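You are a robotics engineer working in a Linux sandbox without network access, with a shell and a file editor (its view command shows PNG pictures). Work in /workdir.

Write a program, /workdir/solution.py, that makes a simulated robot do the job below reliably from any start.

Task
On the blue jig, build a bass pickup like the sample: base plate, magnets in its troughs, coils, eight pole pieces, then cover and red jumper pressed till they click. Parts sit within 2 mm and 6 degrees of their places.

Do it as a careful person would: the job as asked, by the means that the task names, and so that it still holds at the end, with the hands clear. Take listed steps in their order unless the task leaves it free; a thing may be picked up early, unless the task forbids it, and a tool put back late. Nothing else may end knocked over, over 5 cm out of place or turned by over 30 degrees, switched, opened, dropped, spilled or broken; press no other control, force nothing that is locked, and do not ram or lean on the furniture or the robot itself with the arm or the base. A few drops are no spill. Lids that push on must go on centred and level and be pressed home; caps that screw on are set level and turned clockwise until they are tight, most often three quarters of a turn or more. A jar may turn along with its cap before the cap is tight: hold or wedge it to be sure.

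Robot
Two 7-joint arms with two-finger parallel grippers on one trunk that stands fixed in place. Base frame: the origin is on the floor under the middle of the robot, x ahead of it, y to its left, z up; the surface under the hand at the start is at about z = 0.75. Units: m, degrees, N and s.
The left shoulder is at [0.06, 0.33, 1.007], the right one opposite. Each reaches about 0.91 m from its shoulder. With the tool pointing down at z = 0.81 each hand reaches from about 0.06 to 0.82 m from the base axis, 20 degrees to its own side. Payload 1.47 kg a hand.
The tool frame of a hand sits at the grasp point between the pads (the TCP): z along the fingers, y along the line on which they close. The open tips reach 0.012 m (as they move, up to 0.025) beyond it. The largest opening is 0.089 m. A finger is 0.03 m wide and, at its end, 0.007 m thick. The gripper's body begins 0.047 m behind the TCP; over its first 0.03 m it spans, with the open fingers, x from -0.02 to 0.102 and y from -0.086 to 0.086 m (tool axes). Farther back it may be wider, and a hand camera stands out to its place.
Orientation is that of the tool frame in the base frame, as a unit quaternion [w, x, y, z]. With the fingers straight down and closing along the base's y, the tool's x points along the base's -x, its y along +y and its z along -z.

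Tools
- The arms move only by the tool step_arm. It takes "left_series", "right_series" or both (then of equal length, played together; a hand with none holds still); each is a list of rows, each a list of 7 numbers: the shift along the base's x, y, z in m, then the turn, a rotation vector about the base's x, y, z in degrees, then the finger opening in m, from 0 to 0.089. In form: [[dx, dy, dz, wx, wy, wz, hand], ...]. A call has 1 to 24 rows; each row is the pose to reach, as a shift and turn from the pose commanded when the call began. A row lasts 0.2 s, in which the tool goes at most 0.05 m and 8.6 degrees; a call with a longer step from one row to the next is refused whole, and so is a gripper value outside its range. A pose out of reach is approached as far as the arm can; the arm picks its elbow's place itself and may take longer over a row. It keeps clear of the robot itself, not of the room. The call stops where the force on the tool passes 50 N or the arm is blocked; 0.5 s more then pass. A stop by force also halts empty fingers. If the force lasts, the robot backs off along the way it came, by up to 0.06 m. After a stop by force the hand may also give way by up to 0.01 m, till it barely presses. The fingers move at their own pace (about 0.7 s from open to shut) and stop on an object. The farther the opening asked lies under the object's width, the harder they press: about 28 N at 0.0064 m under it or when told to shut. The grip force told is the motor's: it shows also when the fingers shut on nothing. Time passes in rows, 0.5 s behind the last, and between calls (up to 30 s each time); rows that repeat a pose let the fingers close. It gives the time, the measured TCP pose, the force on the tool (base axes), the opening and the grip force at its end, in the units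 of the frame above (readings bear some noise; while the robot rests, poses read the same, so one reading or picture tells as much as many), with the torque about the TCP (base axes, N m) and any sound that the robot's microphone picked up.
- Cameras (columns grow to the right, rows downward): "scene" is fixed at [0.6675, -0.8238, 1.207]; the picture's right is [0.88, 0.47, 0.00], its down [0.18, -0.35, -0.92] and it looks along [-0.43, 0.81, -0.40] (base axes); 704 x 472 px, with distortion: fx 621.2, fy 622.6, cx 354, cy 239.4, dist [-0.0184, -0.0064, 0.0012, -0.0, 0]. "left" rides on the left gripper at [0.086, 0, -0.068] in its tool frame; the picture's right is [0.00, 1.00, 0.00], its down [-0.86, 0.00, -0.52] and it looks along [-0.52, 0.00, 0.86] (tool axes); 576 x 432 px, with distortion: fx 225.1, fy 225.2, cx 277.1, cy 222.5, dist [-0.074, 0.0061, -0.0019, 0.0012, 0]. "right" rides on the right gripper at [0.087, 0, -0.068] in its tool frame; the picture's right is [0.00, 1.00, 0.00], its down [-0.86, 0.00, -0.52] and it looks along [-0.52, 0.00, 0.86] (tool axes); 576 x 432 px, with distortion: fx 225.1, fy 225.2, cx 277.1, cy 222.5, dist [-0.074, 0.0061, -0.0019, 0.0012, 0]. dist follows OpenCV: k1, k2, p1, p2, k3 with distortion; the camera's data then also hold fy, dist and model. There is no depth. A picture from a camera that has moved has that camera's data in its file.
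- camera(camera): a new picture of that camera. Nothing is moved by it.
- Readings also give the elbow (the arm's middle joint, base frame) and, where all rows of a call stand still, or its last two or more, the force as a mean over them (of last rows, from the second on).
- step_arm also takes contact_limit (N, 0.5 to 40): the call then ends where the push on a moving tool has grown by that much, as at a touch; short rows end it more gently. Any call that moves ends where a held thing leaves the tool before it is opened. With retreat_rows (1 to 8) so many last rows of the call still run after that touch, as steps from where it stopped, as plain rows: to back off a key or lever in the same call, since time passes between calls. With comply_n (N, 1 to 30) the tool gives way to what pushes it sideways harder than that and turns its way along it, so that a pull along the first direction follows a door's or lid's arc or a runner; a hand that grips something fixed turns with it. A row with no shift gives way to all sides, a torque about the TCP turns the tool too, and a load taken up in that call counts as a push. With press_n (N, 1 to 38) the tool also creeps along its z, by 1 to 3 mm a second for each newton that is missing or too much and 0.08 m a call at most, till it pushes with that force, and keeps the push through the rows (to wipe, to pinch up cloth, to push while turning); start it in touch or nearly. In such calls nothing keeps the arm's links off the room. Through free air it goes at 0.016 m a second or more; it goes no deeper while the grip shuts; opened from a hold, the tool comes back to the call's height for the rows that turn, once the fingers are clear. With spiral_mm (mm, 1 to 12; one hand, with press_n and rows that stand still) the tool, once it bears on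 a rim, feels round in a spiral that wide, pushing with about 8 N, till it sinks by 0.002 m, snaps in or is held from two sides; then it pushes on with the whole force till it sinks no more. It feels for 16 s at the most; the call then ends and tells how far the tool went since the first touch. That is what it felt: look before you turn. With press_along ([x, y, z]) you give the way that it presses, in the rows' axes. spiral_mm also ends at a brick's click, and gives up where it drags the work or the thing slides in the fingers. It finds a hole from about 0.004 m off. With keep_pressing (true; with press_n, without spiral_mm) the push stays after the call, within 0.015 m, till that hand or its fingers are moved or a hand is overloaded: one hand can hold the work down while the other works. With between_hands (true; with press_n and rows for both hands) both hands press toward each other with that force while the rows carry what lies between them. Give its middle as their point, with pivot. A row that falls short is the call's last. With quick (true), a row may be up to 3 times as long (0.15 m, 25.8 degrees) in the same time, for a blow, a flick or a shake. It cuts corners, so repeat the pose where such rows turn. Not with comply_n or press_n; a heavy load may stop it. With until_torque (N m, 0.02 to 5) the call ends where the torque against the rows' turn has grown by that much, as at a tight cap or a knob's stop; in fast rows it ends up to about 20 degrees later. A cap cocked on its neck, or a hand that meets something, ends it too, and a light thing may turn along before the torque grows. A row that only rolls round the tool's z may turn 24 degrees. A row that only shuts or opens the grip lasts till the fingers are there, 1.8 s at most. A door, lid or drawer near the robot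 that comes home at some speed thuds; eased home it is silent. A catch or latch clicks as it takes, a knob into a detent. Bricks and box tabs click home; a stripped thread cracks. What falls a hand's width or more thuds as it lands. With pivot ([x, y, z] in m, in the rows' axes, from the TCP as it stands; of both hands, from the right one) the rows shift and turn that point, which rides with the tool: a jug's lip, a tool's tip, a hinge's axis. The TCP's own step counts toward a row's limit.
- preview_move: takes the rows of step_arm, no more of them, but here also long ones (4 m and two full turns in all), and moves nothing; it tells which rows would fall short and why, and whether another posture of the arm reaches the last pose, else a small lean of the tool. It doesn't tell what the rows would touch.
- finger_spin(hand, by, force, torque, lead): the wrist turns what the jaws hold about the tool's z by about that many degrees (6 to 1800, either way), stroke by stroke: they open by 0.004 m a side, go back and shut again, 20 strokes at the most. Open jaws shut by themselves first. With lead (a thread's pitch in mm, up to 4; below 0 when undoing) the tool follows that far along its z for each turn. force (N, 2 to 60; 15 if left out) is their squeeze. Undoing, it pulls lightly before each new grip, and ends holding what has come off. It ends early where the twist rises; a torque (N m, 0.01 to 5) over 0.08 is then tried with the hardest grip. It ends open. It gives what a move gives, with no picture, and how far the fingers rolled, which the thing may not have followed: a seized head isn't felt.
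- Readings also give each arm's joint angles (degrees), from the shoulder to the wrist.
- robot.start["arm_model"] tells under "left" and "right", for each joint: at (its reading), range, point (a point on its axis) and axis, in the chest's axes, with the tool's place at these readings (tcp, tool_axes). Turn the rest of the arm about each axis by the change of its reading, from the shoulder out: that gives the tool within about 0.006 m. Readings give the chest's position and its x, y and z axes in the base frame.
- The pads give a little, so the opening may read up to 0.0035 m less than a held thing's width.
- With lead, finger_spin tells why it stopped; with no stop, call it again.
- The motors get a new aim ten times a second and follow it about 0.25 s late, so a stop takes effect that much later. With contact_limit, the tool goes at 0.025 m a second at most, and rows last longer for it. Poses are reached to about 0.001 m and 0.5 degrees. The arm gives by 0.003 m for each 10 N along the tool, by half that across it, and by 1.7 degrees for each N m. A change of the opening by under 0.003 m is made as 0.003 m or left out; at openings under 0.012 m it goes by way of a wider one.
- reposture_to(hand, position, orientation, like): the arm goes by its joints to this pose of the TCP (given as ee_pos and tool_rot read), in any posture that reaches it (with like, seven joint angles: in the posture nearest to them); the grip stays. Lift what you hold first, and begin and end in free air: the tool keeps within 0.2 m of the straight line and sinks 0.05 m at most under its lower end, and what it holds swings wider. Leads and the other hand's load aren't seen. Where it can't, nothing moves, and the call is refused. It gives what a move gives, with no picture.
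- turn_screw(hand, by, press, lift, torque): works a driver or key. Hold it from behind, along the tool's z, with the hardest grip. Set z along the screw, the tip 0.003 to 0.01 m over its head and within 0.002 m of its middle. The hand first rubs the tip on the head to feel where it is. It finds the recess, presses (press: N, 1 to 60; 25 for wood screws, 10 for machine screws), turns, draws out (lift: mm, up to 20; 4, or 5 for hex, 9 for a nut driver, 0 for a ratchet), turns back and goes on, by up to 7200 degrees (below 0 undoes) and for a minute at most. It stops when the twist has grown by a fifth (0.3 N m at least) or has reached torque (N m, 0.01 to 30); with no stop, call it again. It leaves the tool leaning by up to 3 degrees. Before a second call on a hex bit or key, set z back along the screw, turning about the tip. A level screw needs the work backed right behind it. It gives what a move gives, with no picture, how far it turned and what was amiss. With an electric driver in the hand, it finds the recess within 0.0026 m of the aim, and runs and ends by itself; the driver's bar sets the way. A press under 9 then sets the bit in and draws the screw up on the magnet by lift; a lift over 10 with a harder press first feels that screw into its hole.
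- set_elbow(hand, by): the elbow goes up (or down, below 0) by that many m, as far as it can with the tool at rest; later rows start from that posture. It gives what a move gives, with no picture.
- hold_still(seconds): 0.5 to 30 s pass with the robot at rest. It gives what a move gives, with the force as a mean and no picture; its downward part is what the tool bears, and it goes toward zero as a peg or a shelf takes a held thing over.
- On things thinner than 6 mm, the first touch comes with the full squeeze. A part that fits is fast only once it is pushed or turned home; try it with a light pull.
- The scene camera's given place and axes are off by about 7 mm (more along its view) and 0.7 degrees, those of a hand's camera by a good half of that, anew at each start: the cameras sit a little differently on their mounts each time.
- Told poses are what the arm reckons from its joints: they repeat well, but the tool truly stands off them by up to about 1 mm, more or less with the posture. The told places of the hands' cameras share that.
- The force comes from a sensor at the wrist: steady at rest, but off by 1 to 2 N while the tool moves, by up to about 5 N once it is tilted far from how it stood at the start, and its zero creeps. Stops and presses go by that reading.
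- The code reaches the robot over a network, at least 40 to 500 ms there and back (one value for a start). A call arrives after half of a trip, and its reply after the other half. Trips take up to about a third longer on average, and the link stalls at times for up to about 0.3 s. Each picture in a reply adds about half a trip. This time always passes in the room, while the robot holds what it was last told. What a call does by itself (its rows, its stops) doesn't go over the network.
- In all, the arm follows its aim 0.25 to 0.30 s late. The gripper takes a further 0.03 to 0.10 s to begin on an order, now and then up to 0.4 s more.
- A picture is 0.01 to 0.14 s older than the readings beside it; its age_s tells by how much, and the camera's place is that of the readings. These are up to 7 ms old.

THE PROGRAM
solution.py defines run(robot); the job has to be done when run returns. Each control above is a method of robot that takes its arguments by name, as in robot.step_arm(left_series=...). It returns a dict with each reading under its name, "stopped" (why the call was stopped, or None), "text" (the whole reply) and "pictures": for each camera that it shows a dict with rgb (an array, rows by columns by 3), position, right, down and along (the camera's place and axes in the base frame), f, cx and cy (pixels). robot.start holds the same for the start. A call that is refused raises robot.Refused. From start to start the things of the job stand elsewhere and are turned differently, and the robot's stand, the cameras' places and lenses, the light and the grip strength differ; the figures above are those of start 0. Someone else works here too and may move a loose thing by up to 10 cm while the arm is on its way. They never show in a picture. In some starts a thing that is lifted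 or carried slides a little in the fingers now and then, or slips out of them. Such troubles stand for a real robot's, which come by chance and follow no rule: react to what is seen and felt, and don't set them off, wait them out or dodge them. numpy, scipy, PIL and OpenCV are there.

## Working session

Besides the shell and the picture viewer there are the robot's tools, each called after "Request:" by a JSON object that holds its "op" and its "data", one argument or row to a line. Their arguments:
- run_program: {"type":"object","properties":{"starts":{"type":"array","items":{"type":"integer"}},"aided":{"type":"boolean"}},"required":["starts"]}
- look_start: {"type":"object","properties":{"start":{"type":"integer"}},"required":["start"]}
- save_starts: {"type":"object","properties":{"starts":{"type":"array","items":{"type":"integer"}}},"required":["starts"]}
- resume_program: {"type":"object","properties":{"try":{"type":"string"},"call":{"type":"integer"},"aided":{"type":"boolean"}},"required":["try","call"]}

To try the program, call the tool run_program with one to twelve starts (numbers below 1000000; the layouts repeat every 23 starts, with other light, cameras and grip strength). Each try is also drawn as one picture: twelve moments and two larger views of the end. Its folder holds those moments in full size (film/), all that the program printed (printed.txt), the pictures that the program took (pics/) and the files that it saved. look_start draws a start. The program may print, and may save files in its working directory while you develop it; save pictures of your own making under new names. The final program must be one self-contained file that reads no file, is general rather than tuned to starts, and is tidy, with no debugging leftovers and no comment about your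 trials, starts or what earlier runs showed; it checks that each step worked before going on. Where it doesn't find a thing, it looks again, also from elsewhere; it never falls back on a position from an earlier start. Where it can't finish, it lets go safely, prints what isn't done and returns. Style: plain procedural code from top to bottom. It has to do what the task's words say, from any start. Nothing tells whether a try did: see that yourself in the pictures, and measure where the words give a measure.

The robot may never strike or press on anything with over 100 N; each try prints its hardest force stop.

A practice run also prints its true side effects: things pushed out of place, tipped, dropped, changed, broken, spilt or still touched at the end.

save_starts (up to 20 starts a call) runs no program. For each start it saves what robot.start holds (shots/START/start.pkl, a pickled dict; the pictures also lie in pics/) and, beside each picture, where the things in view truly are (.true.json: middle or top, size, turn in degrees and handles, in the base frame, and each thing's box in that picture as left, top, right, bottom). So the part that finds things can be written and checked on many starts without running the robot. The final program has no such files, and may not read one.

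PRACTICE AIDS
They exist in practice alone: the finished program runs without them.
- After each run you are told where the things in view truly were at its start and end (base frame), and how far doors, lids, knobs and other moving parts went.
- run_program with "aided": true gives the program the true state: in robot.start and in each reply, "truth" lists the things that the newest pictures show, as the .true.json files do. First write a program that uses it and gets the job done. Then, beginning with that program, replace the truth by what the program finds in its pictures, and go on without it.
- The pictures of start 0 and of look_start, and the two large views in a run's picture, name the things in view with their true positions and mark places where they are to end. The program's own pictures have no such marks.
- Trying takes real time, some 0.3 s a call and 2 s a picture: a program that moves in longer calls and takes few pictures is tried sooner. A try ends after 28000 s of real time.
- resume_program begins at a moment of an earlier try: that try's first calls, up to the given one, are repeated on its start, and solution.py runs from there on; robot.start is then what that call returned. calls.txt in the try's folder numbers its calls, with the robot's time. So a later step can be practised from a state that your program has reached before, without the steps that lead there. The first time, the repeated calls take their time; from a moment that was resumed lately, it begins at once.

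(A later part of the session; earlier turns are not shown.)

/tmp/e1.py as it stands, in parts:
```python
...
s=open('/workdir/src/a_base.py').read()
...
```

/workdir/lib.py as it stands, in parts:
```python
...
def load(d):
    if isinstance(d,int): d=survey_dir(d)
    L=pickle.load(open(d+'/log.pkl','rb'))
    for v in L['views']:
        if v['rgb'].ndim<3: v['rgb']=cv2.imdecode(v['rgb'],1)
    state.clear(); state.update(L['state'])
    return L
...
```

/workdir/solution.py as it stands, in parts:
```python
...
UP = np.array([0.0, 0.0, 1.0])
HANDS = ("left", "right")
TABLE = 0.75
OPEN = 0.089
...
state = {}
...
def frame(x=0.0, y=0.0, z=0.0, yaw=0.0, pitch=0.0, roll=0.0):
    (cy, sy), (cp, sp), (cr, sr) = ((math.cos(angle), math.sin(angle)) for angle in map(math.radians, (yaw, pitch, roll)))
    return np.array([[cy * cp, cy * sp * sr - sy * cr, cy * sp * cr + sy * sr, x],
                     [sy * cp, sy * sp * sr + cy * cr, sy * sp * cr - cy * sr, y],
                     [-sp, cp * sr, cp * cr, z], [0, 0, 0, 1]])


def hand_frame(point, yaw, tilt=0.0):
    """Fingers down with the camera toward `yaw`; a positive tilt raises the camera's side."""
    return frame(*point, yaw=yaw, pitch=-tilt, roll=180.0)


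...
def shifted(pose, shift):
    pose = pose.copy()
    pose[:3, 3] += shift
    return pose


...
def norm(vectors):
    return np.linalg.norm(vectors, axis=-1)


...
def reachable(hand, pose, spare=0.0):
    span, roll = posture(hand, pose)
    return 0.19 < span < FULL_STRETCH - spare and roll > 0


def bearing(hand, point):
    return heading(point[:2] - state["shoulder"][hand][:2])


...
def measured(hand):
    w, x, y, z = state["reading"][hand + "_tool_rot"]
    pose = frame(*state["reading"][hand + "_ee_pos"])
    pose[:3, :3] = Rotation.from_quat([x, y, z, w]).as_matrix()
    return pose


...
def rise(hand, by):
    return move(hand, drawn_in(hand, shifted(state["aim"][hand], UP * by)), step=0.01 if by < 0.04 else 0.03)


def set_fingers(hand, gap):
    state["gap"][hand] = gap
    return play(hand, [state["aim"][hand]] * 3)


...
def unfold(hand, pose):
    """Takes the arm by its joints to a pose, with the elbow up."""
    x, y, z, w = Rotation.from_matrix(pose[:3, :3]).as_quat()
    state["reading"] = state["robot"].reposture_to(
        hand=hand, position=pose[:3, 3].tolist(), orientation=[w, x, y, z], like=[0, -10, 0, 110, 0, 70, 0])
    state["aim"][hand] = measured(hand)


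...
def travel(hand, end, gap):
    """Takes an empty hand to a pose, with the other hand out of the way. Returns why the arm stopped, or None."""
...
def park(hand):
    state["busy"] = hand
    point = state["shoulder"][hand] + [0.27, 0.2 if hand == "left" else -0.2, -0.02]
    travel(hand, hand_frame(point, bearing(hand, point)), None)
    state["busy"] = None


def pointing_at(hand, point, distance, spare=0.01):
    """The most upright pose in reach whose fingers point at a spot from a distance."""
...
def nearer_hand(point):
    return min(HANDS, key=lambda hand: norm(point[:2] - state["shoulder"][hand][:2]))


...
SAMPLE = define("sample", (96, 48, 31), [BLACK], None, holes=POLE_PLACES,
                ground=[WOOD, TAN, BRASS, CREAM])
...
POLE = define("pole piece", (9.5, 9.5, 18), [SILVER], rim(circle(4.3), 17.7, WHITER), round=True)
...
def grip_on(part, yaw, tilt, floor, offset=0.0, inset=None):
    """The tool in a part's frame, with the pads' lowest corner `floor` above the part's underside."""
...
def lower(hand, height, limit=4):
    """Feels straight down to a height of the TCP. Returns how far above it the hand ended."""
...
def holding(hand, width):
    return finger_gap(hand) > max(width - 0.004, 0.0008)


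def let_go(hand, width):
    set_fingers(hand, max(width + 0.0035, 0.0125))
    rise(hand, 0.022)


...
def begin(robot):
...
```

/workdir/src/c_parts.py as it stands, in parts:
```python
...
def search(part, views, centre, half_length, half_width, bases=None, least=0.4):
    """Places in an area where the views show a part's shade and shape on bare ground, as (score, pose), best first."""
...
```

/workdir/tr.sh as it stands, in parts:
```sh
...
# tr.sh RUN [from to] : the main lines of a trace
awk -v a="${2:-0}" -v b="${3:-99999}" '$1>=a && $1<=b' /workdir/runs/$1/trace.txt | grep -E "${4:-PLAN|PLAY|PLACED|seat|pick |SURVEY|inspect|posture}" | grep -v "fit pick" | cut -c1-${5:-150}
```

View /workdir/v/a.png

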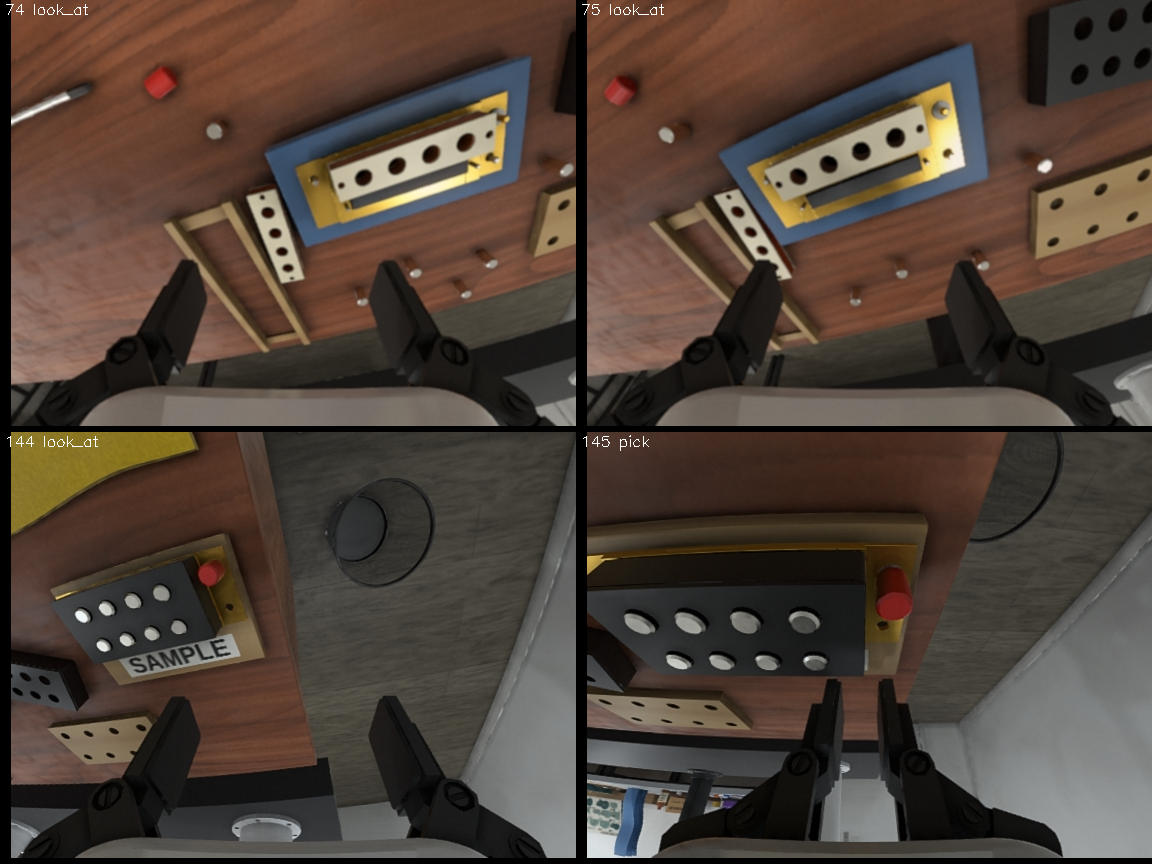

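```bash
cd /workdir && cat > st.py <<'E'
"""st.py RUNPREFIX [part] : seating statistics: per attempt goal offset, height above goal at touch / after wiggle"""
import sys,glob,re
want=sys.argv[2:] 
for d in sorted(glob.glob('runs/%s_start*'%sys.argv[1]),key=lambda s:int(s.split('start')[1])):
    out={}; part=None; goal=None; cur=''
    for l in open(d+'/trace.txt'):
        w=l.split()[2:]
        if w[0]=='inspect': part=w[1]; goal=None
        elif w[0]=='goal': goal=float(w[2])
        elif w[0]=='lower' and goal: cur+=' %.1f'%(float(w[w.index('z')+1])-goal)
        elif w[0]=='wiggle': cur+='>%.1f'%(float(w[3])-goal)
        elif w[0]=='PLAY' and 'snap' in l: cur+=' S%.1f'%(float(re.search(r'at \[(.*?)\]',l).group(1).split()[2])-goal)
        elif w[0]=='PLAY' and 'left the tool' in l: cur+=' SLIP'
        elif w[0]=='pick' and w[1]=='False': out.setdefault(part,[]).append('x')
        elif w[0]=='seat': out.setdefault(part,[]).append(cur.strip()+('' if w[1]=='True' else '!')); cur=''; goal=None
        elif w[0]=='PLACED' and w[-1]=='None': out[part][-1]+='(rej)'
    print(d.split('start')[1].rjust(3),' | '.join(k[:3]+': '+', '.join(v[:12]) for k,v in out.items() if not want or k[:3] in want)[:400])
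E
python3 st.py 018 bas mag coi; python3 st.py 018 pol;  python3 st.py 018 cov red; python3 - <<'E'
import pickle,glob
for d in sorted(glob.glob('/workdir/runs/018_*')):
    S=pickle.load(open(d+'/log.pkl','rb'))['state']; print(d[-2:],[round((S['jig'][h][2,3]-0.75)*1000,1) for h in ('left','right')],end='; ')
E
```

```text
  0 bas: 0.3 | mag: 2.1>1.7 2.1>1.4 1.9>1.4!, 2.7>2.4 2.8>2.5 2.3>0.2, 2.7>2.3 2.4>1.0 | coi: 4.0>0.2, 5.0>3.4
  2 bas: 0.2 | mag: 3.0>1.0, 2.9>2.8 2.6>1.3 | coi: 0.5, 5.6>3.9
  4 bas: SLIP 0.5 | mag: 5.9>5.6 5.1>2.8, x, x, x, SLIP SLIP 3.0>3.0 2.6>2.5 3.2>2.7!, 2.4>0.9 | coi: 6.7>1.7, 5.8>4.6
  5 bas: 0.6 | mag: x, x, SLIP SLIP!, x, 2.9>2.9 3.1>1.0, x, x, 3.3>2.6 3.7>2.9 | coi: 5.7>0.5, SLIP!, x, x, x, x, x, x, x
  6 bas: 0.1 | mag: 2.8>3.0 3.0>0.6, x, x, 2.7>0.9 | coi: 0.7, 5.5>3.6
  9 bas: 0.1 | mag: 3.3>1.2, x, SLIP 2.9>0.6 | coi: 4.7>0.1, 5.2>3.7
 11 bas: SLIP 5.5!, -0.0 | mag: 2.5>0.7, SLIP!, x, x, 2.2>0.5 | coi: x, SLIP 1.6, SLIP!, x, x, x, x, x, x, x, x
 15 bas: 0.2 | mag: x, 3.4>3.2 3.2>0.8, x, 2.7>2.3 2.7>0.6 | coi: 5.0>0.0, 6.8>6.7 5.0>3.3
 17 bas: 0.3 | mag: 2.7>1.1, 2.6>0.6 | coi: 0.0, 5.2>3.4
 22 bas: 0.2 | mag: 3.3>1.0, 3.6>1.2 | coi: 0.7, 5.6>3.9
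  0 pol: 4.6, 5.5, x, 12.5>4.8, 11.7>5.0, 4.7, 5.0, 13.1>4.4, x, x, x, x
  2 pol: 4.5, 4.9, 5.0, 4.5, 3.9, 4.4, 5.2, 4.9
  4 pol: 4.6, x, 13.1>5.2, 13.2>4.6, 11.3>5.1, 5.3, 4.5, 12.9>12.9 4.9, 12.4>4.0
  5 
  6 pol: 4.3, 5.1, 4.2, x, x, 4.5, 4.9, 4.7, 13.8>5.1, 4.9
  9 pol: 4.3, 4.4, 5.2, 13.5>4.8, 4.4, 4.3, 13.3>13.0 13.2>4.6, 4.9
 11 
 15 pol: 13.1>4.1, 13.2>4.8, 4.4, 12.3>4.0, 13.1>4.9, 4.2, 5.6, 12.8>5.1
 17 pol: 12.7>5.4, 12.8>9.2 12.5>3.9, 4.1, 4.9, 11.8>4.9, 3.9, 13.1>4.8, 12.8>4.3
 22 pol: 13.3>4.8, 13.0>4.5, 14.1>14.1 14.1>14.0 14.1>4.9, 5.0, 13.9>5.7, 4.6, 4.6, 5.2
  0 
  2 cov: 16.1>14.2 2.2 S0.8 | red: 3.2 S2.0
  4 cov: 16.5>2.3 S1.2 | red: 9.3>9.3 9.4>3.4 S2.1
  5 
  6 cov: 14.4>14.2 2.0 S0.6 | red: 9.3>3.8 S2.4
  9 cov: 15.2>13.7 14.6>14.4 2.1 S0.5 | red: 9.0>9.1 9.2>3.4 S2.1
 11 
 15 cov: 15.9>14.2 16.1>2.4 S0.9 | red: 9.2>9.1 9.2>3.7 S2.4
 17 cov: 15.4>13.9 2.4 S0.6 | red: 8.9>3.1 S1.8
 22 cov: 15.9>2.1 S0.8 | red: 10.2>10.2 10.0>10.0 10.3>4.2!, 4.5>4.4 10.4>4.4 9.7>4.5!, 10.4>10.2 9.2>4.4 10.2>4.5!, 10.5>10.2 10.6>4.5 10.3>4.7!, 10.1>4.5 10.1>4.5 9.8>4.3!, 10.3>10.4 10.1>4.6 10.3>4.8!, 10.4>4.6 9.4>4.6 10.3>4.4!, 10.5>10.5 10.3>10.3 10.5>4.8!
t0 [np.float64(0.7), np.float64(-0.4)]; 11 [np.float64(0.0), np.float64(-0.3)]; 15 [np.float64(-0.1), np.float64(-0.1)]; 17 [np.float64(0.2), np.float64(0.4)]; t2 [np.float64(-0.2), np.float64(-0.0)]; 22 [np.float64(-1.4), np.float64(-0.2)]; t4 [np.float64(-0.2), np.float64(-0.2)]; t5 [np.float64(-0.7), np.float64(-0.4)]; t6 [np.float64(-0.2), np.float64(-0.9)]; t9 [np.float64(-0.2), np.float64(-0.3)]; 
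```

```bash
cd /workdir && for s in 4 5 9 11; do echo "== $s"; grep -v "fit \|refine\|settle" runs/018_start$s/trace.txt | grep -B3 -A1 "left the tool" | sed -e 's/the held thing left the tool; the commanded pose is now the/SLIP/' -e 's/stopped in //' | cut -c1-125; done
```

```text
== 4
 171 v29 PLAN left fetch tilt 34 skew 0 pin clash 0.0 [ 324. -155.   34.]
 181 v30   lower left 0.01  z 784.60 F [ 1.   0.5 -1. ]
 185 v30 pick True [-0.5 0.0 -0.7|0.0 0.0 0.0] gap 2.9 F [ 0.6  0.8 -1.7]
 188 v30   PLAY left  row 10 (left hand): SLIP at [706.4 332.3 861.4] F [ 0.9  0.9 -1.1] 
 197 v32 inspect base plate [739. 304. 750.] [789.8 349.6 758.0|-1.5 -7.0 -73.1]
--
 333 v50 inspect magnet [706. 305. 762.] [712.1 297.7 762.5|-0.0 -0.0 40.5]
 333 v50 PLAN left direct tilt 0 skew 0  clash 0.0 
 345 v51   lower left -0.07  z 789.40 F [ 0.1 -0.1  0.1]
 347 v51   PLAY left  row 3 (left hand): SLIP  at [712.8 297.  791.4] F [-0.4  0.4  1.4] 
 347 v51 pick False None gap 0.0 F [-0.4  0.4  1.4]
 362 v53 inspect magnet [712. 298. 762.] [711.0 300.5 762.4|-0.0 -0.0 42.2]
 362 v53 PLAN left direct tilt 0 skew 0  clash 0.0 
 371 v54   lower left 0.07  z 789.50 F [ 0.2  0.2 -0.2]
 373 v54   PLAY left  row 3 (left hand): SLIP  at [711.6 300.4 791.3] F [ 0.  -0.1  0.7] 
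 373 v54 pick False None gap 0.0 F [ 0.  -0.1  0.7]
== 5
 183 v35 inspect magnet [723. 217. 762.] [723.1 217.5 762.3|0.0 -0.0 39.8]
 183 v35 PLAN left direct tilt 0 skew 0  clash 0.0 
 191 v36   lower left 0.11  z 789.40 F [-0.4 -0.1  0. ]
 192 v36   PLAY left  row 3 (left hand): SLIP  at [723.3 217.3 791. ] F [-0.4 -0.1  2.9] 
 192 v36 pick False None gap 0.0 F [-0.4 -0.1  2.9]
--
 227 v41 PLAN left direct tilt 0 skew 0  clash 0.0 
 234 v42   lower left -0.00  z 789.40 F [-0.3 -0.2  0.2]
 237 v42 pick True [0.4 -0.0 -0.1|-0.0 0.0 -0.0] gap 10.0 F [-0.3 -0.2 -0.4]
 243 v42   PLAY left  row 24 (left hand): SLIP at [662.6  70.3 833. ] F [ 0.  -0.3 -0.1] 
 243 v42 seat False
--
 600 v94 PLAN left direct tilt 0 skew 0  clash 0.0 
 607 v95   lower left 3.21 touch z 774.60 F [ 0.1 -0.4  0.7]
 611 v95 pick True [-1.0 0.0 -0.1|0.0 0.1 0.0] gap 21.1 F [-0.1 -0.2 -0.8]
 614 v95   PLAY left  row 13 (left hand): SLIP at [678.1 128.9 841.5] F [ 0.1  0.1 -0.1] 
 614 v95 seat False
== 9
 244 v41 inspect magnet [570. 206. 762.] [568.5 204.9 762.3|-0.0 0.0 94.8]
 244 v41 PLAN left direct tilt 0 skew 0  clash 2.0 
 254 v42   lower left -0.11  z 789.20 F [-0.5  0.2  0.3]
 256 v42   PLAY left  row 3 (left hand): SLIP  at [569.5 204.8 791.1] F [-0.7  0.2  1.3] 
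 256 v42 pick False None gap 0.0 F [-0.7  0.2  1.3]
== 11
 156 v30   lower left 4.01 touch z 771.60 F [0.1 0.  0.7]
 161 v30 pick True [-0.3 0.0 -0.1|-0.0 0.1 0.0] gap 50.1 F [ 0.   0.4 -1.6]
 166 v31   goal z 789.55 [-1.1 -0.3 0.1|-0.0 0.1 0.0]
 170 v31   PLAY left  row 2 (left hand): SLIP  at [665.   55.7 800.2] F [ 0.   0.1 -0.3] 
 172 v31   lower left 7.44 touch z 795.00 F [0.4 0.2 0.6]
--
 265 v45 PLAN left direct tilt 0 skew 0  clash 0.0 
 274 v46   lower left -0.62  z 788.60 F [0.2 0.2 0.1]
 277 v46 pick True [-0.3 0.0 0.6|-0.0 0.2 0.0] gap 10.0 F [-0.1  0.4 -0.4]
 283 v46   PLAY left  row 23 (left hand): SLIP at [629.3  82.2 833.5] F [0.1 0.3 0. ] 
 283 v46 seat False
--
 417 v63 inspect coil [534. 400. 750.] [533.5 400.6 750.9|-0.0 0.0 0.7]
 417 v63 PLAN left direct tilt 0 skew 0  clash 0.0 
 426 v64   lower left 3.00 touch z 775.20 F [-0.4  0.   0.6]
 430 v64   PLAY left  row 3 (left hand): SLIP  at [533.4 401.2 789.3] F [-0.3  0.   0.1] 
 430 v64 pick False None gap 0.0 F [-0.3  0.   0.1]
--
 478 v72 PLAN left direct tilt 0 skew 0  clash 0.0 
 486 v73   lower left 3.03 touch z 775.30 F [-0.1  0.   0.7]
 491 v73 pick True [-0.6 -0.0 0.0|0.0 -0.2 0.0] gap 21.2 F [ 0.2  0.  -0.7]
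 494 v73   PLAY left  row 14 (left hand): SLIP at [638.3 103.3 841. ] F [-0.1 -0.1  0.1] 
 494 v73 seat False
```

```bash
cd /workdir && python3 - <<'E'
import pickle,glob,re
for d in sorted(glob.glob('/workdir/runs/018_*')):
    L=pickle.load(open(d+'/log.pkl','rb')); g=[]
    for keys,t in L['texts']:
        g+=[float(x) for x in re.findall(r'grip_force: ([\d.]+)',t) if float(x)>10]
    print(d[-2:],g[:8])
L=pickle.load(open('/workdir/runs/018_start11/log.pkl','rb'))
print([l for k,t in L['texts'] for l in t.splitlines() if 'left the' in l][:1])
E
for r in 016_start0 018_start0 018_start11 018_start5 018_start4; do echo $r; grep "fit line_up" runs/$r/trace.txt | awk '{print $5,$6,$7,$8,$9,$10,$11}' | awk 'NR%1==0' | tr -d '[]' | tr '|' ' ' | awk '($4>1.2||$4<-1.2||$2>1.8||$2<-1.8||$6>1.5||$6<-1.5){printf "%s; ",$0}'; echo; done; sed -n '/^ 258/,/^ 300/p' runs/018_start11/trace.txt | head -0; awk '/SNAP 4 /{f=1} f' runs/018_start5/trace.txt | grep -v "fit \|refine" | cut -c1-110 | sed -n 3,24p
```

```text
t0 [28.3]
11 [27.9, 27.5]
15 [27.9, 27.5]
17 [28.2, 28.1]
t2 [27.7, 27.9]
22 [27.8, 27.9]
t4 [23.3, 28.4, 28.1]
t5 [22.9, 28.6]
t6 [28.5, 27.9]
t9 [27.8, 21.4, 28.2]
['stopped in row 2 (left hand): the held thing left the tool; the commanded pose is now the measured one']
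016_start0
174 2.1 0.1 1.3 -0.0 0.1 -0.1 1.00; 
018_start0
174 0.9 0.0 1.6 0.0 -0.3 0.0 0.92; 174 2.4 0.1 1.1 -0.0 -0.1 0.0 1.00; 
018_start11
174 1.7 0.0 1.7 -0.0 -0.4 0.1 0.95; 
018_start5
174 -1.4 0.2 1.3 0.0 -0.6 0.3 0.89; 180 2.0 -0.2 0.3 0.0 3.0 0.3 0.90; 174 -1.2 -0.1 1.5 0.0 -0.0 0.1 0.99; 174 -2.1 -0.0 0.6 0.0 0.0 0.1 0.93; 
018_start4
180 -2.5 0.4 1.2 -0.0 1.9 0.3 0.60; 180 1.5 -0.0 0.3 -0.0 3.7 0.0 0.69; 180 -2.7 0.4 1.2 -0.0 1.9 0.3 0.66; 180 1.5 0.6 0.3 -0.0 2.8 0.4 0.82; 180 -2.3 0.4 1.5 -0.0 3.7 0.2 0.82; 180 -2.2 0.3 1.2 -0.0 3.3 0.2 0.71; 174 -1.0 0.6 1.6 -0.0 -0.3 -0.0 0.98; 174 -1.1 0.7 1.3 -0.1 0.1 -0.0 0.99; 16 -2.2 0.1 0.1 -0.0 -0.0 0.0 0.67; 16 -2.1 0.1 0.1 -0.0 -0.0 -0.0 0.83; 16 -1.9 0.1 0.1 -0.0 -0.0 0.0 0.60; 16 -2.1 0.1 0.1 -0.0 -0.0 -0.0 0.83; 16 -2.8 0.1 0.1 -0.0 -0.0 0.0 0.83; 16 -2.4 0.1 0.1 -0.0 -0.0 -0.0 0.75; 16 -2.3 0.1 0.1 -0.0 -0.0 0.0 0.83; 
 567 v91 inspect coil [841. 343. 750.] [841.1 342.0 750.1|0.0 0.0 52.2]
 567 v91 PLAN left fetch tilt 34 skew 0  clash 0.0 [-223.  -69.   31.]
 579 v92   lower left 3.22 touch z 778.70 F [ 0.  -0.1  0.8]
 583 v92 pick True [0.4 -0.0 -0.2|0.0 -0.1 0.0] gap 21.1 F [ 0.2 -0.2 -0.8]
 591 v92   lower left 3.09 touch z 780.70 F [ 0.1 -0.2  0.6]
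 600 v94 inspect coil [769. 270. 750.] [769.4 270.9 750.0|0.0 -0.0 150.2]
 600 v94 PLAN left direct tilt 0 skew 0  clash 0.0 
 607 v95   lower left 3.21 touch z 774.60 F [ 0.1 -0.4  0.7]
 611 v95 pick True [-1.0 0.0 -0.1|0.0 0.1 0.0] gap 21.1 F [-0.1 -0.2 -0.8]
 614 v95   PLAY left  stopped in row 13 (left hand): the held thing left the tool; the commanded pose is now t
 614 v95 seat False
 621 v97 inspect coil [678. 128. 750.] [704.6 169.8 750.2|0.0 -0.0 126.9]
 621 v97 PLAN left direct tilt 0 skew 0  clash 56.0 
 629 v98   lower left 14.82 touch z 786.40 F [ 0.1 -0.4  0.2]
 629 v98 pick False None gap 29.5 F [ 0.1 -0.4  0.2]
 638 v100 inspect coil [705. 170. 750.] [705.2 169.9 750.5|0.0 0.0 126.8]
 638 v100 PLAN left direct tilt 0 skew 0  clash 36.0 
 649 v101   lower left 14.82 touch z 786.60 F [-0.2 -0.4  0.7]
 649 v101 pick False None gap 29.5 F [-0.2 -0.4  0.7]
 661 v103 inspect coil [705. 170. 750.] [705.3 169.9 750.5|0.0 0.0 126.8]
 661 v103 PLAN left direct tilt 0 skew 0  clash 35.0 
 669 v104   lower left 14.73 touch z 786.60 F [-0.1 -0.5  0.6]
```

```bash
cd /workdir
cat src/*.py > solution.py && cat >> solution.py <<'E'

def things(robot, hands=()):
    out = []
    for c in ("scene", *hands):
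        for t in robot.camera(camera=c).get("truth", []):
            if t["name"] == "pole piece" and not any(norm(np.subtract(t["centre"], o["centre"])) < 0.003 for o in out): out.append(t)
    return out
def run(robot):
    begin(robot)
    for hand in HANDS: unfold(hand, hand_frame(state["shoulder"][hand] + [0.42, -0.06 if hand == "left" else 0.06, 0.04], 0, 28))
    poles = things(robot, HANDS)
    for hand in HANDS: park(hand)
    rng = np.random.default_rng(int(poles[0]["centre"][0] * 1000)); out = []
    trials = [(0.056, 0.036), (0.040, 0.010), (0.024, 0.010), (0.010, 0.010)] * 2
    for t, (h, stepl) in zip(poles, trials):
        if t["tilt"] > 20: continue
        p = np.array([*t["centre"][:2], TABLE]); hand = nearer_hand(p)
        g = frame(*p) @ grip_on(POLE, bearing(hand, p) + rng.uniform(-90, 90), 0, 0.008)
        if not reachable(hand, g, 0.03): continue
        travel(hand, shifted(g, UP * 0.03), 0.02); lower(hand, g[2, 3]); set_fingers(hand, 0)
        if not holding(hand, 0.0095): let_go(hand, 0.012); continue
        rise(hand, h)
        a = rng.uniform(0, 6.28); d = np.array([np.cos(a), np.sin(a), 0]) * stepl
        n = 1 if stepl > 0.02 else 2
        rows = [[*(d * k).tolist(), 0, 0, 0, 0.0 if k <= n - (stepl > 0.02) else 0.016] for k in range(1, n + 3)]
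        state["reading"] = robot.step_arm(**{hand + "_series": rows}); state["aim"][hand] = measured(hand); state["gap"][hand] = 0.016
        drop = p + d * n
        rise(hand, 0.05); robot.hold_still(seconds=3); travel(hand, pointing_at(hand, drop, 0.2), OPEN)
        now = things(robot, (hand,))
        new = [q for q in now if all(norm(np.subtract(q["centre"], o["centre"])) > 0.003 for o in poles)]
        poles = poles + new
        new = sorted(new, key=lambda q: norm(q["centre"][:2] - drop[:2]))
        out.append("h%d v%d: " % (h * 1000, stepl * 5000) + ("LOST" if not new else "%dmm t%d" % (norm(new[0]["centre"][:2] - drop[:2]) * 1000, new[0]["tilt"])))
    print("; ".join(out))
E
```

```text
(no output)
```

Request:
{"op": "run_program", "data": {
  "starts": [0,9,11,15,22],
  "aided": true
}}

```text
start 0: the program ran to its end; ended at 227 s after 95 calls; force stops 0; side effects: none; picture: runs/019_start0/film.png
truly, at the start (base frame, m): base plate middle [0.387, 0.413, 0.756], turned 81.0 degrees; magnet bar middle [0.432, 0.135, 0.764], turned -92.0 degrees; wound coil middle [0.527, 0.298, 0.756], turned -78.0 degrees; magnet bar middle [0.384, 0.134, 0.764], turned -87.0 degrees; wound coil middle [0.425, 0.241, 0.756], turned -176.0 degrees; pole piece middle [0.305, -0.096, 0.759], turned 104.0 degrees; pole piece middle [0.361, -0.374, 0.759], turned -117.0 degrees; pole piece middle [0.391, 0.06, 0.759], turned -154.0 degrees; pole piece middle [0.652, -0.154, 0.759], turned -129.0 degrees; pole piece middle [0.39, -0.129, 0.759], turned 106.0 degrees; pole piece middle [0.539, -0.091, 0.759], turned 91.0 degrees; pole piece middle [0.356, 0.063, 0.759], turned -21.0 degrees; pole piece middle [0.543, -0.037, 0.759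], turned 125.0 degrees; pickup cover middle [0.46, -0.204, 0.759], turned -112.0 degrees; red jumper middle [0.312, 0.076, 0.756], turned 75.0 degrees; cross screwdriver middle [0.595, 0.22, 0.765], turned -97.0 degrees
truly, at the end (base frame, m): base plate middle [0.387, 0.413, 0.756], turned 81.0 degrees; magnet bar middle [0.432, 0.135, 0.764], turned -92.0 degrees; wound coil middle [0.527, 0.298, 0.756], turned -78.0 degrees; magnet bar middle [0.384, 0.134, 0.764], turned -87.0 degrees; wound coil middle [0.425, 0.241, 0.756], turned -176.0 degrees; pole piece middle [0.352, -0.089, 0.755], turned 102.0 degrees; pole piece middle [0.329, -0.382, 0.755], turned -80.0 degrees; pole piece middle [0.381, 0.034, 0.755], turned -154.0 degrees; pole piece middle [0.634, -0.155, 0.759], turned -127.0 degrees; pole piece middle [0.384, -0.148, 0.755], turned 137.0 degrees; pole piece middle [0.547, -0.071, 0.755], turned 93.0 degrees; pole piece middle [0.391, 0.066, 0.755], turned -78.0 degrees; pole piece middle [0.557, -0.019, 0.759], turned 130.0 degrees; pickup cover middle [0.46, -0.204, 0.759], turned -112.0 degrees; red jumper middle [0.312, 0.076, 0.756], turned 75.0 degrees; marker pen middle [0.585, -0.06, 0.759], turned -99.0 degrees
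h56 v180: 72mm t90; h40 v50: 13mm t90; h24 v50: 13mm t90; h10 v50: 2mm t0; h56 v180: 19mm t90; h40 v50: 14mm t90; h24 v50: 15mm t90; h10 v50: 2mm t0

start 9: the program ran to its end; ended at 212 s after 96 calls; force stops 0; side effects: none; picture: runs/019_start9/film.png
truly, at the start (base frame, m): base plate middle [0.652, 0.333, 0.756], turned 179.0 degrees; magnet bar middle [0.617, 0.208, 0.764], turned -90.0 degrees; wound coil middle [0.507, 0.436, 0.756], turned 50.0 degrees; magnet bar middle [0.569, 0.206, 0.764], turned -85.0 degrees; wound coil middle [0.62, 0.46, 0.756], turned -52.0 degrees; pole piece middle [0.563, 0.073, 0.759], turned -49.0 degrees; pole piece middle [0.507, -0.24, 0.759], turned -25.0 degrees; pole piece middle [0.59, -0.054, 0.759], turned 108.0 degrees; pole piece middle [0.571, 0.027, 0.759], turned 172.0 degrees; pole piece middle [0.541, 0.039, 0.759], turned 170.0 degrees; pole piece middle [0.558, -0.041, 0.759], turned 90.0 degrees; pole piece middle [0.491, -0.032, 0.759], turned -78.0 degrees; pole piece middle [0.572, -0.253, 0.759], turned -128.0 degrees; pickup cover middle [0.639, -0.126, 0.759], turned -94.0 degrees; red jumper middle [0.528, 0.289, 0.756], turned -120.0 degrees; pole rack middle [0.56, -0.13, 0.754], turned -90.0 degrees
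truly, at the end (base frame, m): base plate middle [0.652, 0.333, 0.756], turned 179.0 degrees; magnet bar middle [0.617, 0.208, 0.764], turned -90.0 degrees; wound coil middle [0.507, 0.436, 0.756], turned 50.0 degrees; magnet bar middle [0.569, 0.206, 0.764], turned -85.0 degrees; wound coil middle [0.62, 0.46, 0.756], turned -52.0 degrees; pole piece middle [0.614, 0.159, 0.755], turned -102.0 degrees; pole piece middle [0.513, -0.258, 0.755], turned -89.0 degrees; pole piece middle [0.607, -0.041, 0.759], turned 95.0 degrees; pole piece middle [0.576, 0.092, 0.755], turned -77.0 degrees; pole piece middle [0.587, 0.113, 0.755], turned 150.0 degrees; pole piece middle [0.544, -0.021, 0.755], turned -6.0 degrees; pole piece middle [0.473, -0.017, 0.759], turned -72.0 degrees; pole piece middle [0.552, -0.255, 0.759], turned -121.0 degrees; pickup cover middle [0.639, -0.126, 0.759], turned -94.0 degrees; red jumper middle [0.528, 0.289, 0.756], turned -120.0 degrees; mounted sample middle [0.68, -0.26, 0.767], turned -90.0 degrees
h56 v180: 48mm t90; h40 v50: 12mm t90; h24 v50: 1mm t0; h10 v50: 1mm t0; h56 v180: 77mm t90; h40 v50: 35mm t90; h24 v50: 3mm t0; h10 v50: 0mm t0

start 11: the program ran to its end; ended at 146 s after 65 calls; force stops 0; side effects: none; picture: runs/019_start11/film.png
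truly, at the start (base frame, m): base plate middle [0.677, 0.39, 0.756], turned 8.0 degrees; magnet bar middle [0.572, 0.202, 0.764], turned -96.0 degrees; wound coil middle [0.58, 0.281, 0.756], turned 14.0 degrees; magnet bar middle [0.524, 0.204, 0.764], turned -91.0 degrees; wound coil middle [0.533, 0.401, 0.756], turned 1.0 degrees; pole piece middle [0.728, 0.157, 0.759], turned 22.0 degrees; pole piece middle [0.543, 0.105, 0.759], turned 175.0 degrees; pole piece middle [0.732, -0.128, 0.759], turned -105.0 degrees; pole piece middle [0.563, 0.054, 0.759], turned 16.0 degrees; pole piece middle [0.545, -0.013, 0.759], turned -67.0 degrees; pole piece middle [0.511, 0.007, 0.759], turned 41.0 degrees; pole piece middle [0.621, -0.062, 0.759], turned -42.0 degrees; pole piece middle [0.59, -0.277, 0.759], turned -21.0 degrees; pickup cover middle [0.68, -0.11, 0.759], turned -94.0 degrees; red jumper middle [0.764, 0.176, 0.756], turned 98.0 degrees; parts rest middle [0.582, 0.201, 0.756], turned -93.0 degrees
truly, at the end (base frame, m): base plate middle [0.677, 0.39, 0.756], turned 8.0 degrees; magnet bar middle [0.572, 0.202, 0.764], turned -96.0 degrees; wound coil middle [0.58, 0.281, 0.756], turned 14.0 degrees; magnet bar middle [0.524, 0.204, 0.764], turned -91.0 degrees; wound coil middle [0.533, 0.401, 0.756], turned 1.0 degrees; pole piece middle [0.728, 0.157, 0.759], turned 22.0 degrees; pole piece middle [0.563, 0.1, 0.755], turned 145.0 degrees; pole piece middle [0.732, -0.128, 0.759], turned -105.0 degrees; pole piece middle [0.578, 0.052, 0.759], turned 24.0 degrees; pole piece middle [0.495, -0.009, 0.759], turned -69.0 degrees; pole piece middle [0.491, 0.001, 0.759], turned 59.0 degrees; pole piece middle [0.608, -0.076, 0.759], turned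 -55.0 degrees; pole piece middle [0.588, -0.262, 0.759], turned -27.0 degrees; pickup cover middle [0.68, -0.11, 0.759], turned -94.0 degrees; red jumper middle [0.764, 0.176, 0.756], turned 98.0 degrees; mounted sample middle [0.68, -0.26, 0.767], turned -90.0 degrees
h40 v50: 15mm t90; h10 v50: 4mm t0; h40 v50: 0mm t0; h24 v50: 0mm t0; h10 v50: 4mm t0

start 15: the program ran to its end; ended at 208 s after 94 calls; force stops 0; side effects: none; picture: runs/019_start15/film.png
truly, at the start (base frame, m): base plate middle [0.88, 0.191, 0.764], turned 60.0 degrees; magnet bar middle [0.743, 0.128, 0.764], turned -154.0 degrees; wound coil middle [0.912, 0.249, 0.756], turned -174.0 degrees; magnet bar middle [0.72, 0.17, 0.764], turned -149.0 degrees; wound coil middle [0.758, 0.261, 0.756], turned -18.0 degrees; pole piece middle [0.496, 0.022, 0.759], turned -88.0 degrees; pole piece middle [0.576, -0.159, 0.759], turned -44.0 degrees; pole piece middle [0.604, 0.048, 0.759], turned 66.0 degrees; pole piece middle [0.413, -0.001, 0.759], turned -172.0 degrees; pole piece middle [0.326, -0.23, 0.759], turned 131.0 degrees; pole piece middle [0.323, -0.171, 0.759], turned -81.0 degrees; pole piece middle [0.597, 0.118, 0.759], turned -39.0 degrees; pole piece middle [0.502, 0.086, 0.759], turned -80.0 degrees; pickup cover middle [0.477, -0.161, 0.759], turned 47.0 degrees; red jumper middle [0.633, -0.223, 0.756], turned -93.0 degrees; pole rack middle [0.41, -0.099, 0.754], turned -135.0 degrees
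truly, at the end (base frame, m): base plate middle [0.88, 0.191, 0.764], turned 60.0 degrees; magnet bar middle [0.743, 0.128, 0.764], turned -154.0 degrees; wound coil middle [0.912, 0.249, 0.756], turned -174.0 degrees; magnet bar middle [0.72, 0.17, 0.764], turned -149.0 degrees; wound coil middle [0.758, 0.261, 0.756], turned -18.0 degrees; pole piece middle [0.486, 0.034, 0.755], turned -141.0 degrees; pole piece middle [0.598, -0.161, 0.759], turned -67.0 degrees; pole piece middle [0.63, 0.068, 0.755], turned 137.0 degrees; pole piece middle [0.397, -0.014, 0.759], turned -170.0 degrees; pole piece middle [0.314, -0.226, 0.755], turned 87.0 degrees; pole piece middle [0.305, -0.17, 0.755], turned 4.0 degrees; pole piece middle [0.602, 0.136, 0.755], turned -118.0 degrees; pole piece middle [0.514, 0.055, 0.755], turned -164.0 degrees; pickup cover middle [0.477, -0.161, 0.759], turned 47.0 degrees; red jumper middle [0.633, -0.223, 0.756], turned -93.0 degrees; blue jig middle [0.615, -0.042, 0.762], turned -135.0 degrees
h56 v180: 21mm t90; h40 v50: 2mm t0; h24 v50: 13mm t90; h10 v50: 1mm t0; h56 v180: 40mm t90; h40 v50: 11mm t90; h24 v50: 12mm t90; h10 v50: 13mm t90

start 22: the program ran to its end; ended at 150 s after 75 calls; force stops 0; side effects: none; picture: runs/019_start22/film.png
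truly, at the start (base frame, m): base plate middle [0.928, 0.269, 0.756], turned 67.0 degrees; magnet bar middle [0.716, 0.179, 0.764], turned -134.0 degrees; wound coil middle [0.88, 0.166, 0.756], turned -147.0 degrees; magnet bar middle [0.68, 0.21, 0.764], turned -129.0 degrees; wound coil middle [0.794, 0.221, 0.756], turned -40.0 degrees; pole piece middle [0.572, 0.046, 0.759], turned -11.0 degrees; pole piece middle [0.539, -0.017, 0.759], turned 56.0 degrees; pole piece middle [0.671, -0.088, 0.759], turned -125.0 degrees; pole piece middle [0.331, -0.216, 0.759], turned -160.0 degrees; pole piece middle [0.67, -0.18, 0.759], turned -18.0 degrees; pole piece middle [0.518, 0.025, 0.759], turned 13.0 degrees; pole piece middle [0.722, -0.044, 0.759], turned 48.0 degrees; pole piece middle [0.507, -0.029, 0.759], turned 88.0 degrees; pickup cover middle [0.546, -0.133, 0.759], turned -138.0 degrees; red jumper middle [0.602, 0.155, 0.756], turned 115.0 degrees; mounted sample middle [0.438, -0.24, 0.767], turned -135.0 degrees
truly, at the end (base frame, m): base plate middle [0.928, 0.269, 0.756], turned 67.0 degrees; magnet bar middle [0.716, 0.179, 0.764], turned -134.0 degrees; wound coil middle [0.88, 0.166, 0.756], turned -147.0 degrees; magnet bar middle [0.68, 0.21, 0.764], turned -129.0 degrees; wound coil middle [0.794, 0.221, 0.756], turned -40.0 degrees; pole piece middle [0.636, 0.084, 0.759], turned -12.0 degrees; pole piece middle [0.554, -0.016, 0.755], turned 6.0 degrees; pole piece middle [0.668, -0.107, 0.759], turned -131.0 degrees; pole piece middle [0.348, -0.203, 0.759], turned -166.0 degrees; pole piece middle [0.736, -0.206, 0.755], turned 71.0 degrees; pole piece middle [0.519, 0.014, 0.755], turned -43.0 degrees; pole piece middle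 [0.722, -0.044, 0.759], turned 48.0 degrees; pole piece middle [0.519, -0.043, 0.759], turned 97.0 degrees; pickup cover middle [0.546, -0.133, 0.759], turned -138.0 degrees; red jumper middle [0.602, 0.155, 0.756], turned 115.0 degrees; pole rack middle [0.439, -0.073, 0.754], turned -124.0 degrees
h40 v50: 13mm t90; h24 v50: 1mm t0; h10 v50: 1mm t0; h56 v180: 90mm t90; h40 v50: 11mm t90; h10 v50: 1mm t0
```

```bash
cd /workdir && wc -l src/*.py dev.py && cat build.sh
```

```text
  250 src/a_base.py
  216 src/b_cam.py
  118 src/c_parts.py
  111 src/d_bench.py
  144 src/e_locate.py
  177 src/f_plan.py
  240 src/g_act.py
   94 src/h_main.py
  106 dev.py
 1456 total
#!/bin/sh
# build.sh [dev [RUN SNAP]]
cd /workdir; cat src/*.py > solution.py; [ "$1" = dev ] && cat dev.py >> solution.py
if [ -n "$2" ]; then sed -i "s/^RESUME = None/RESUME = ('$2', $3)/" solution.py; grep "SNAP $3 " runs/$2/trace.txt; fi
python3 -m py_compile solution.py
```

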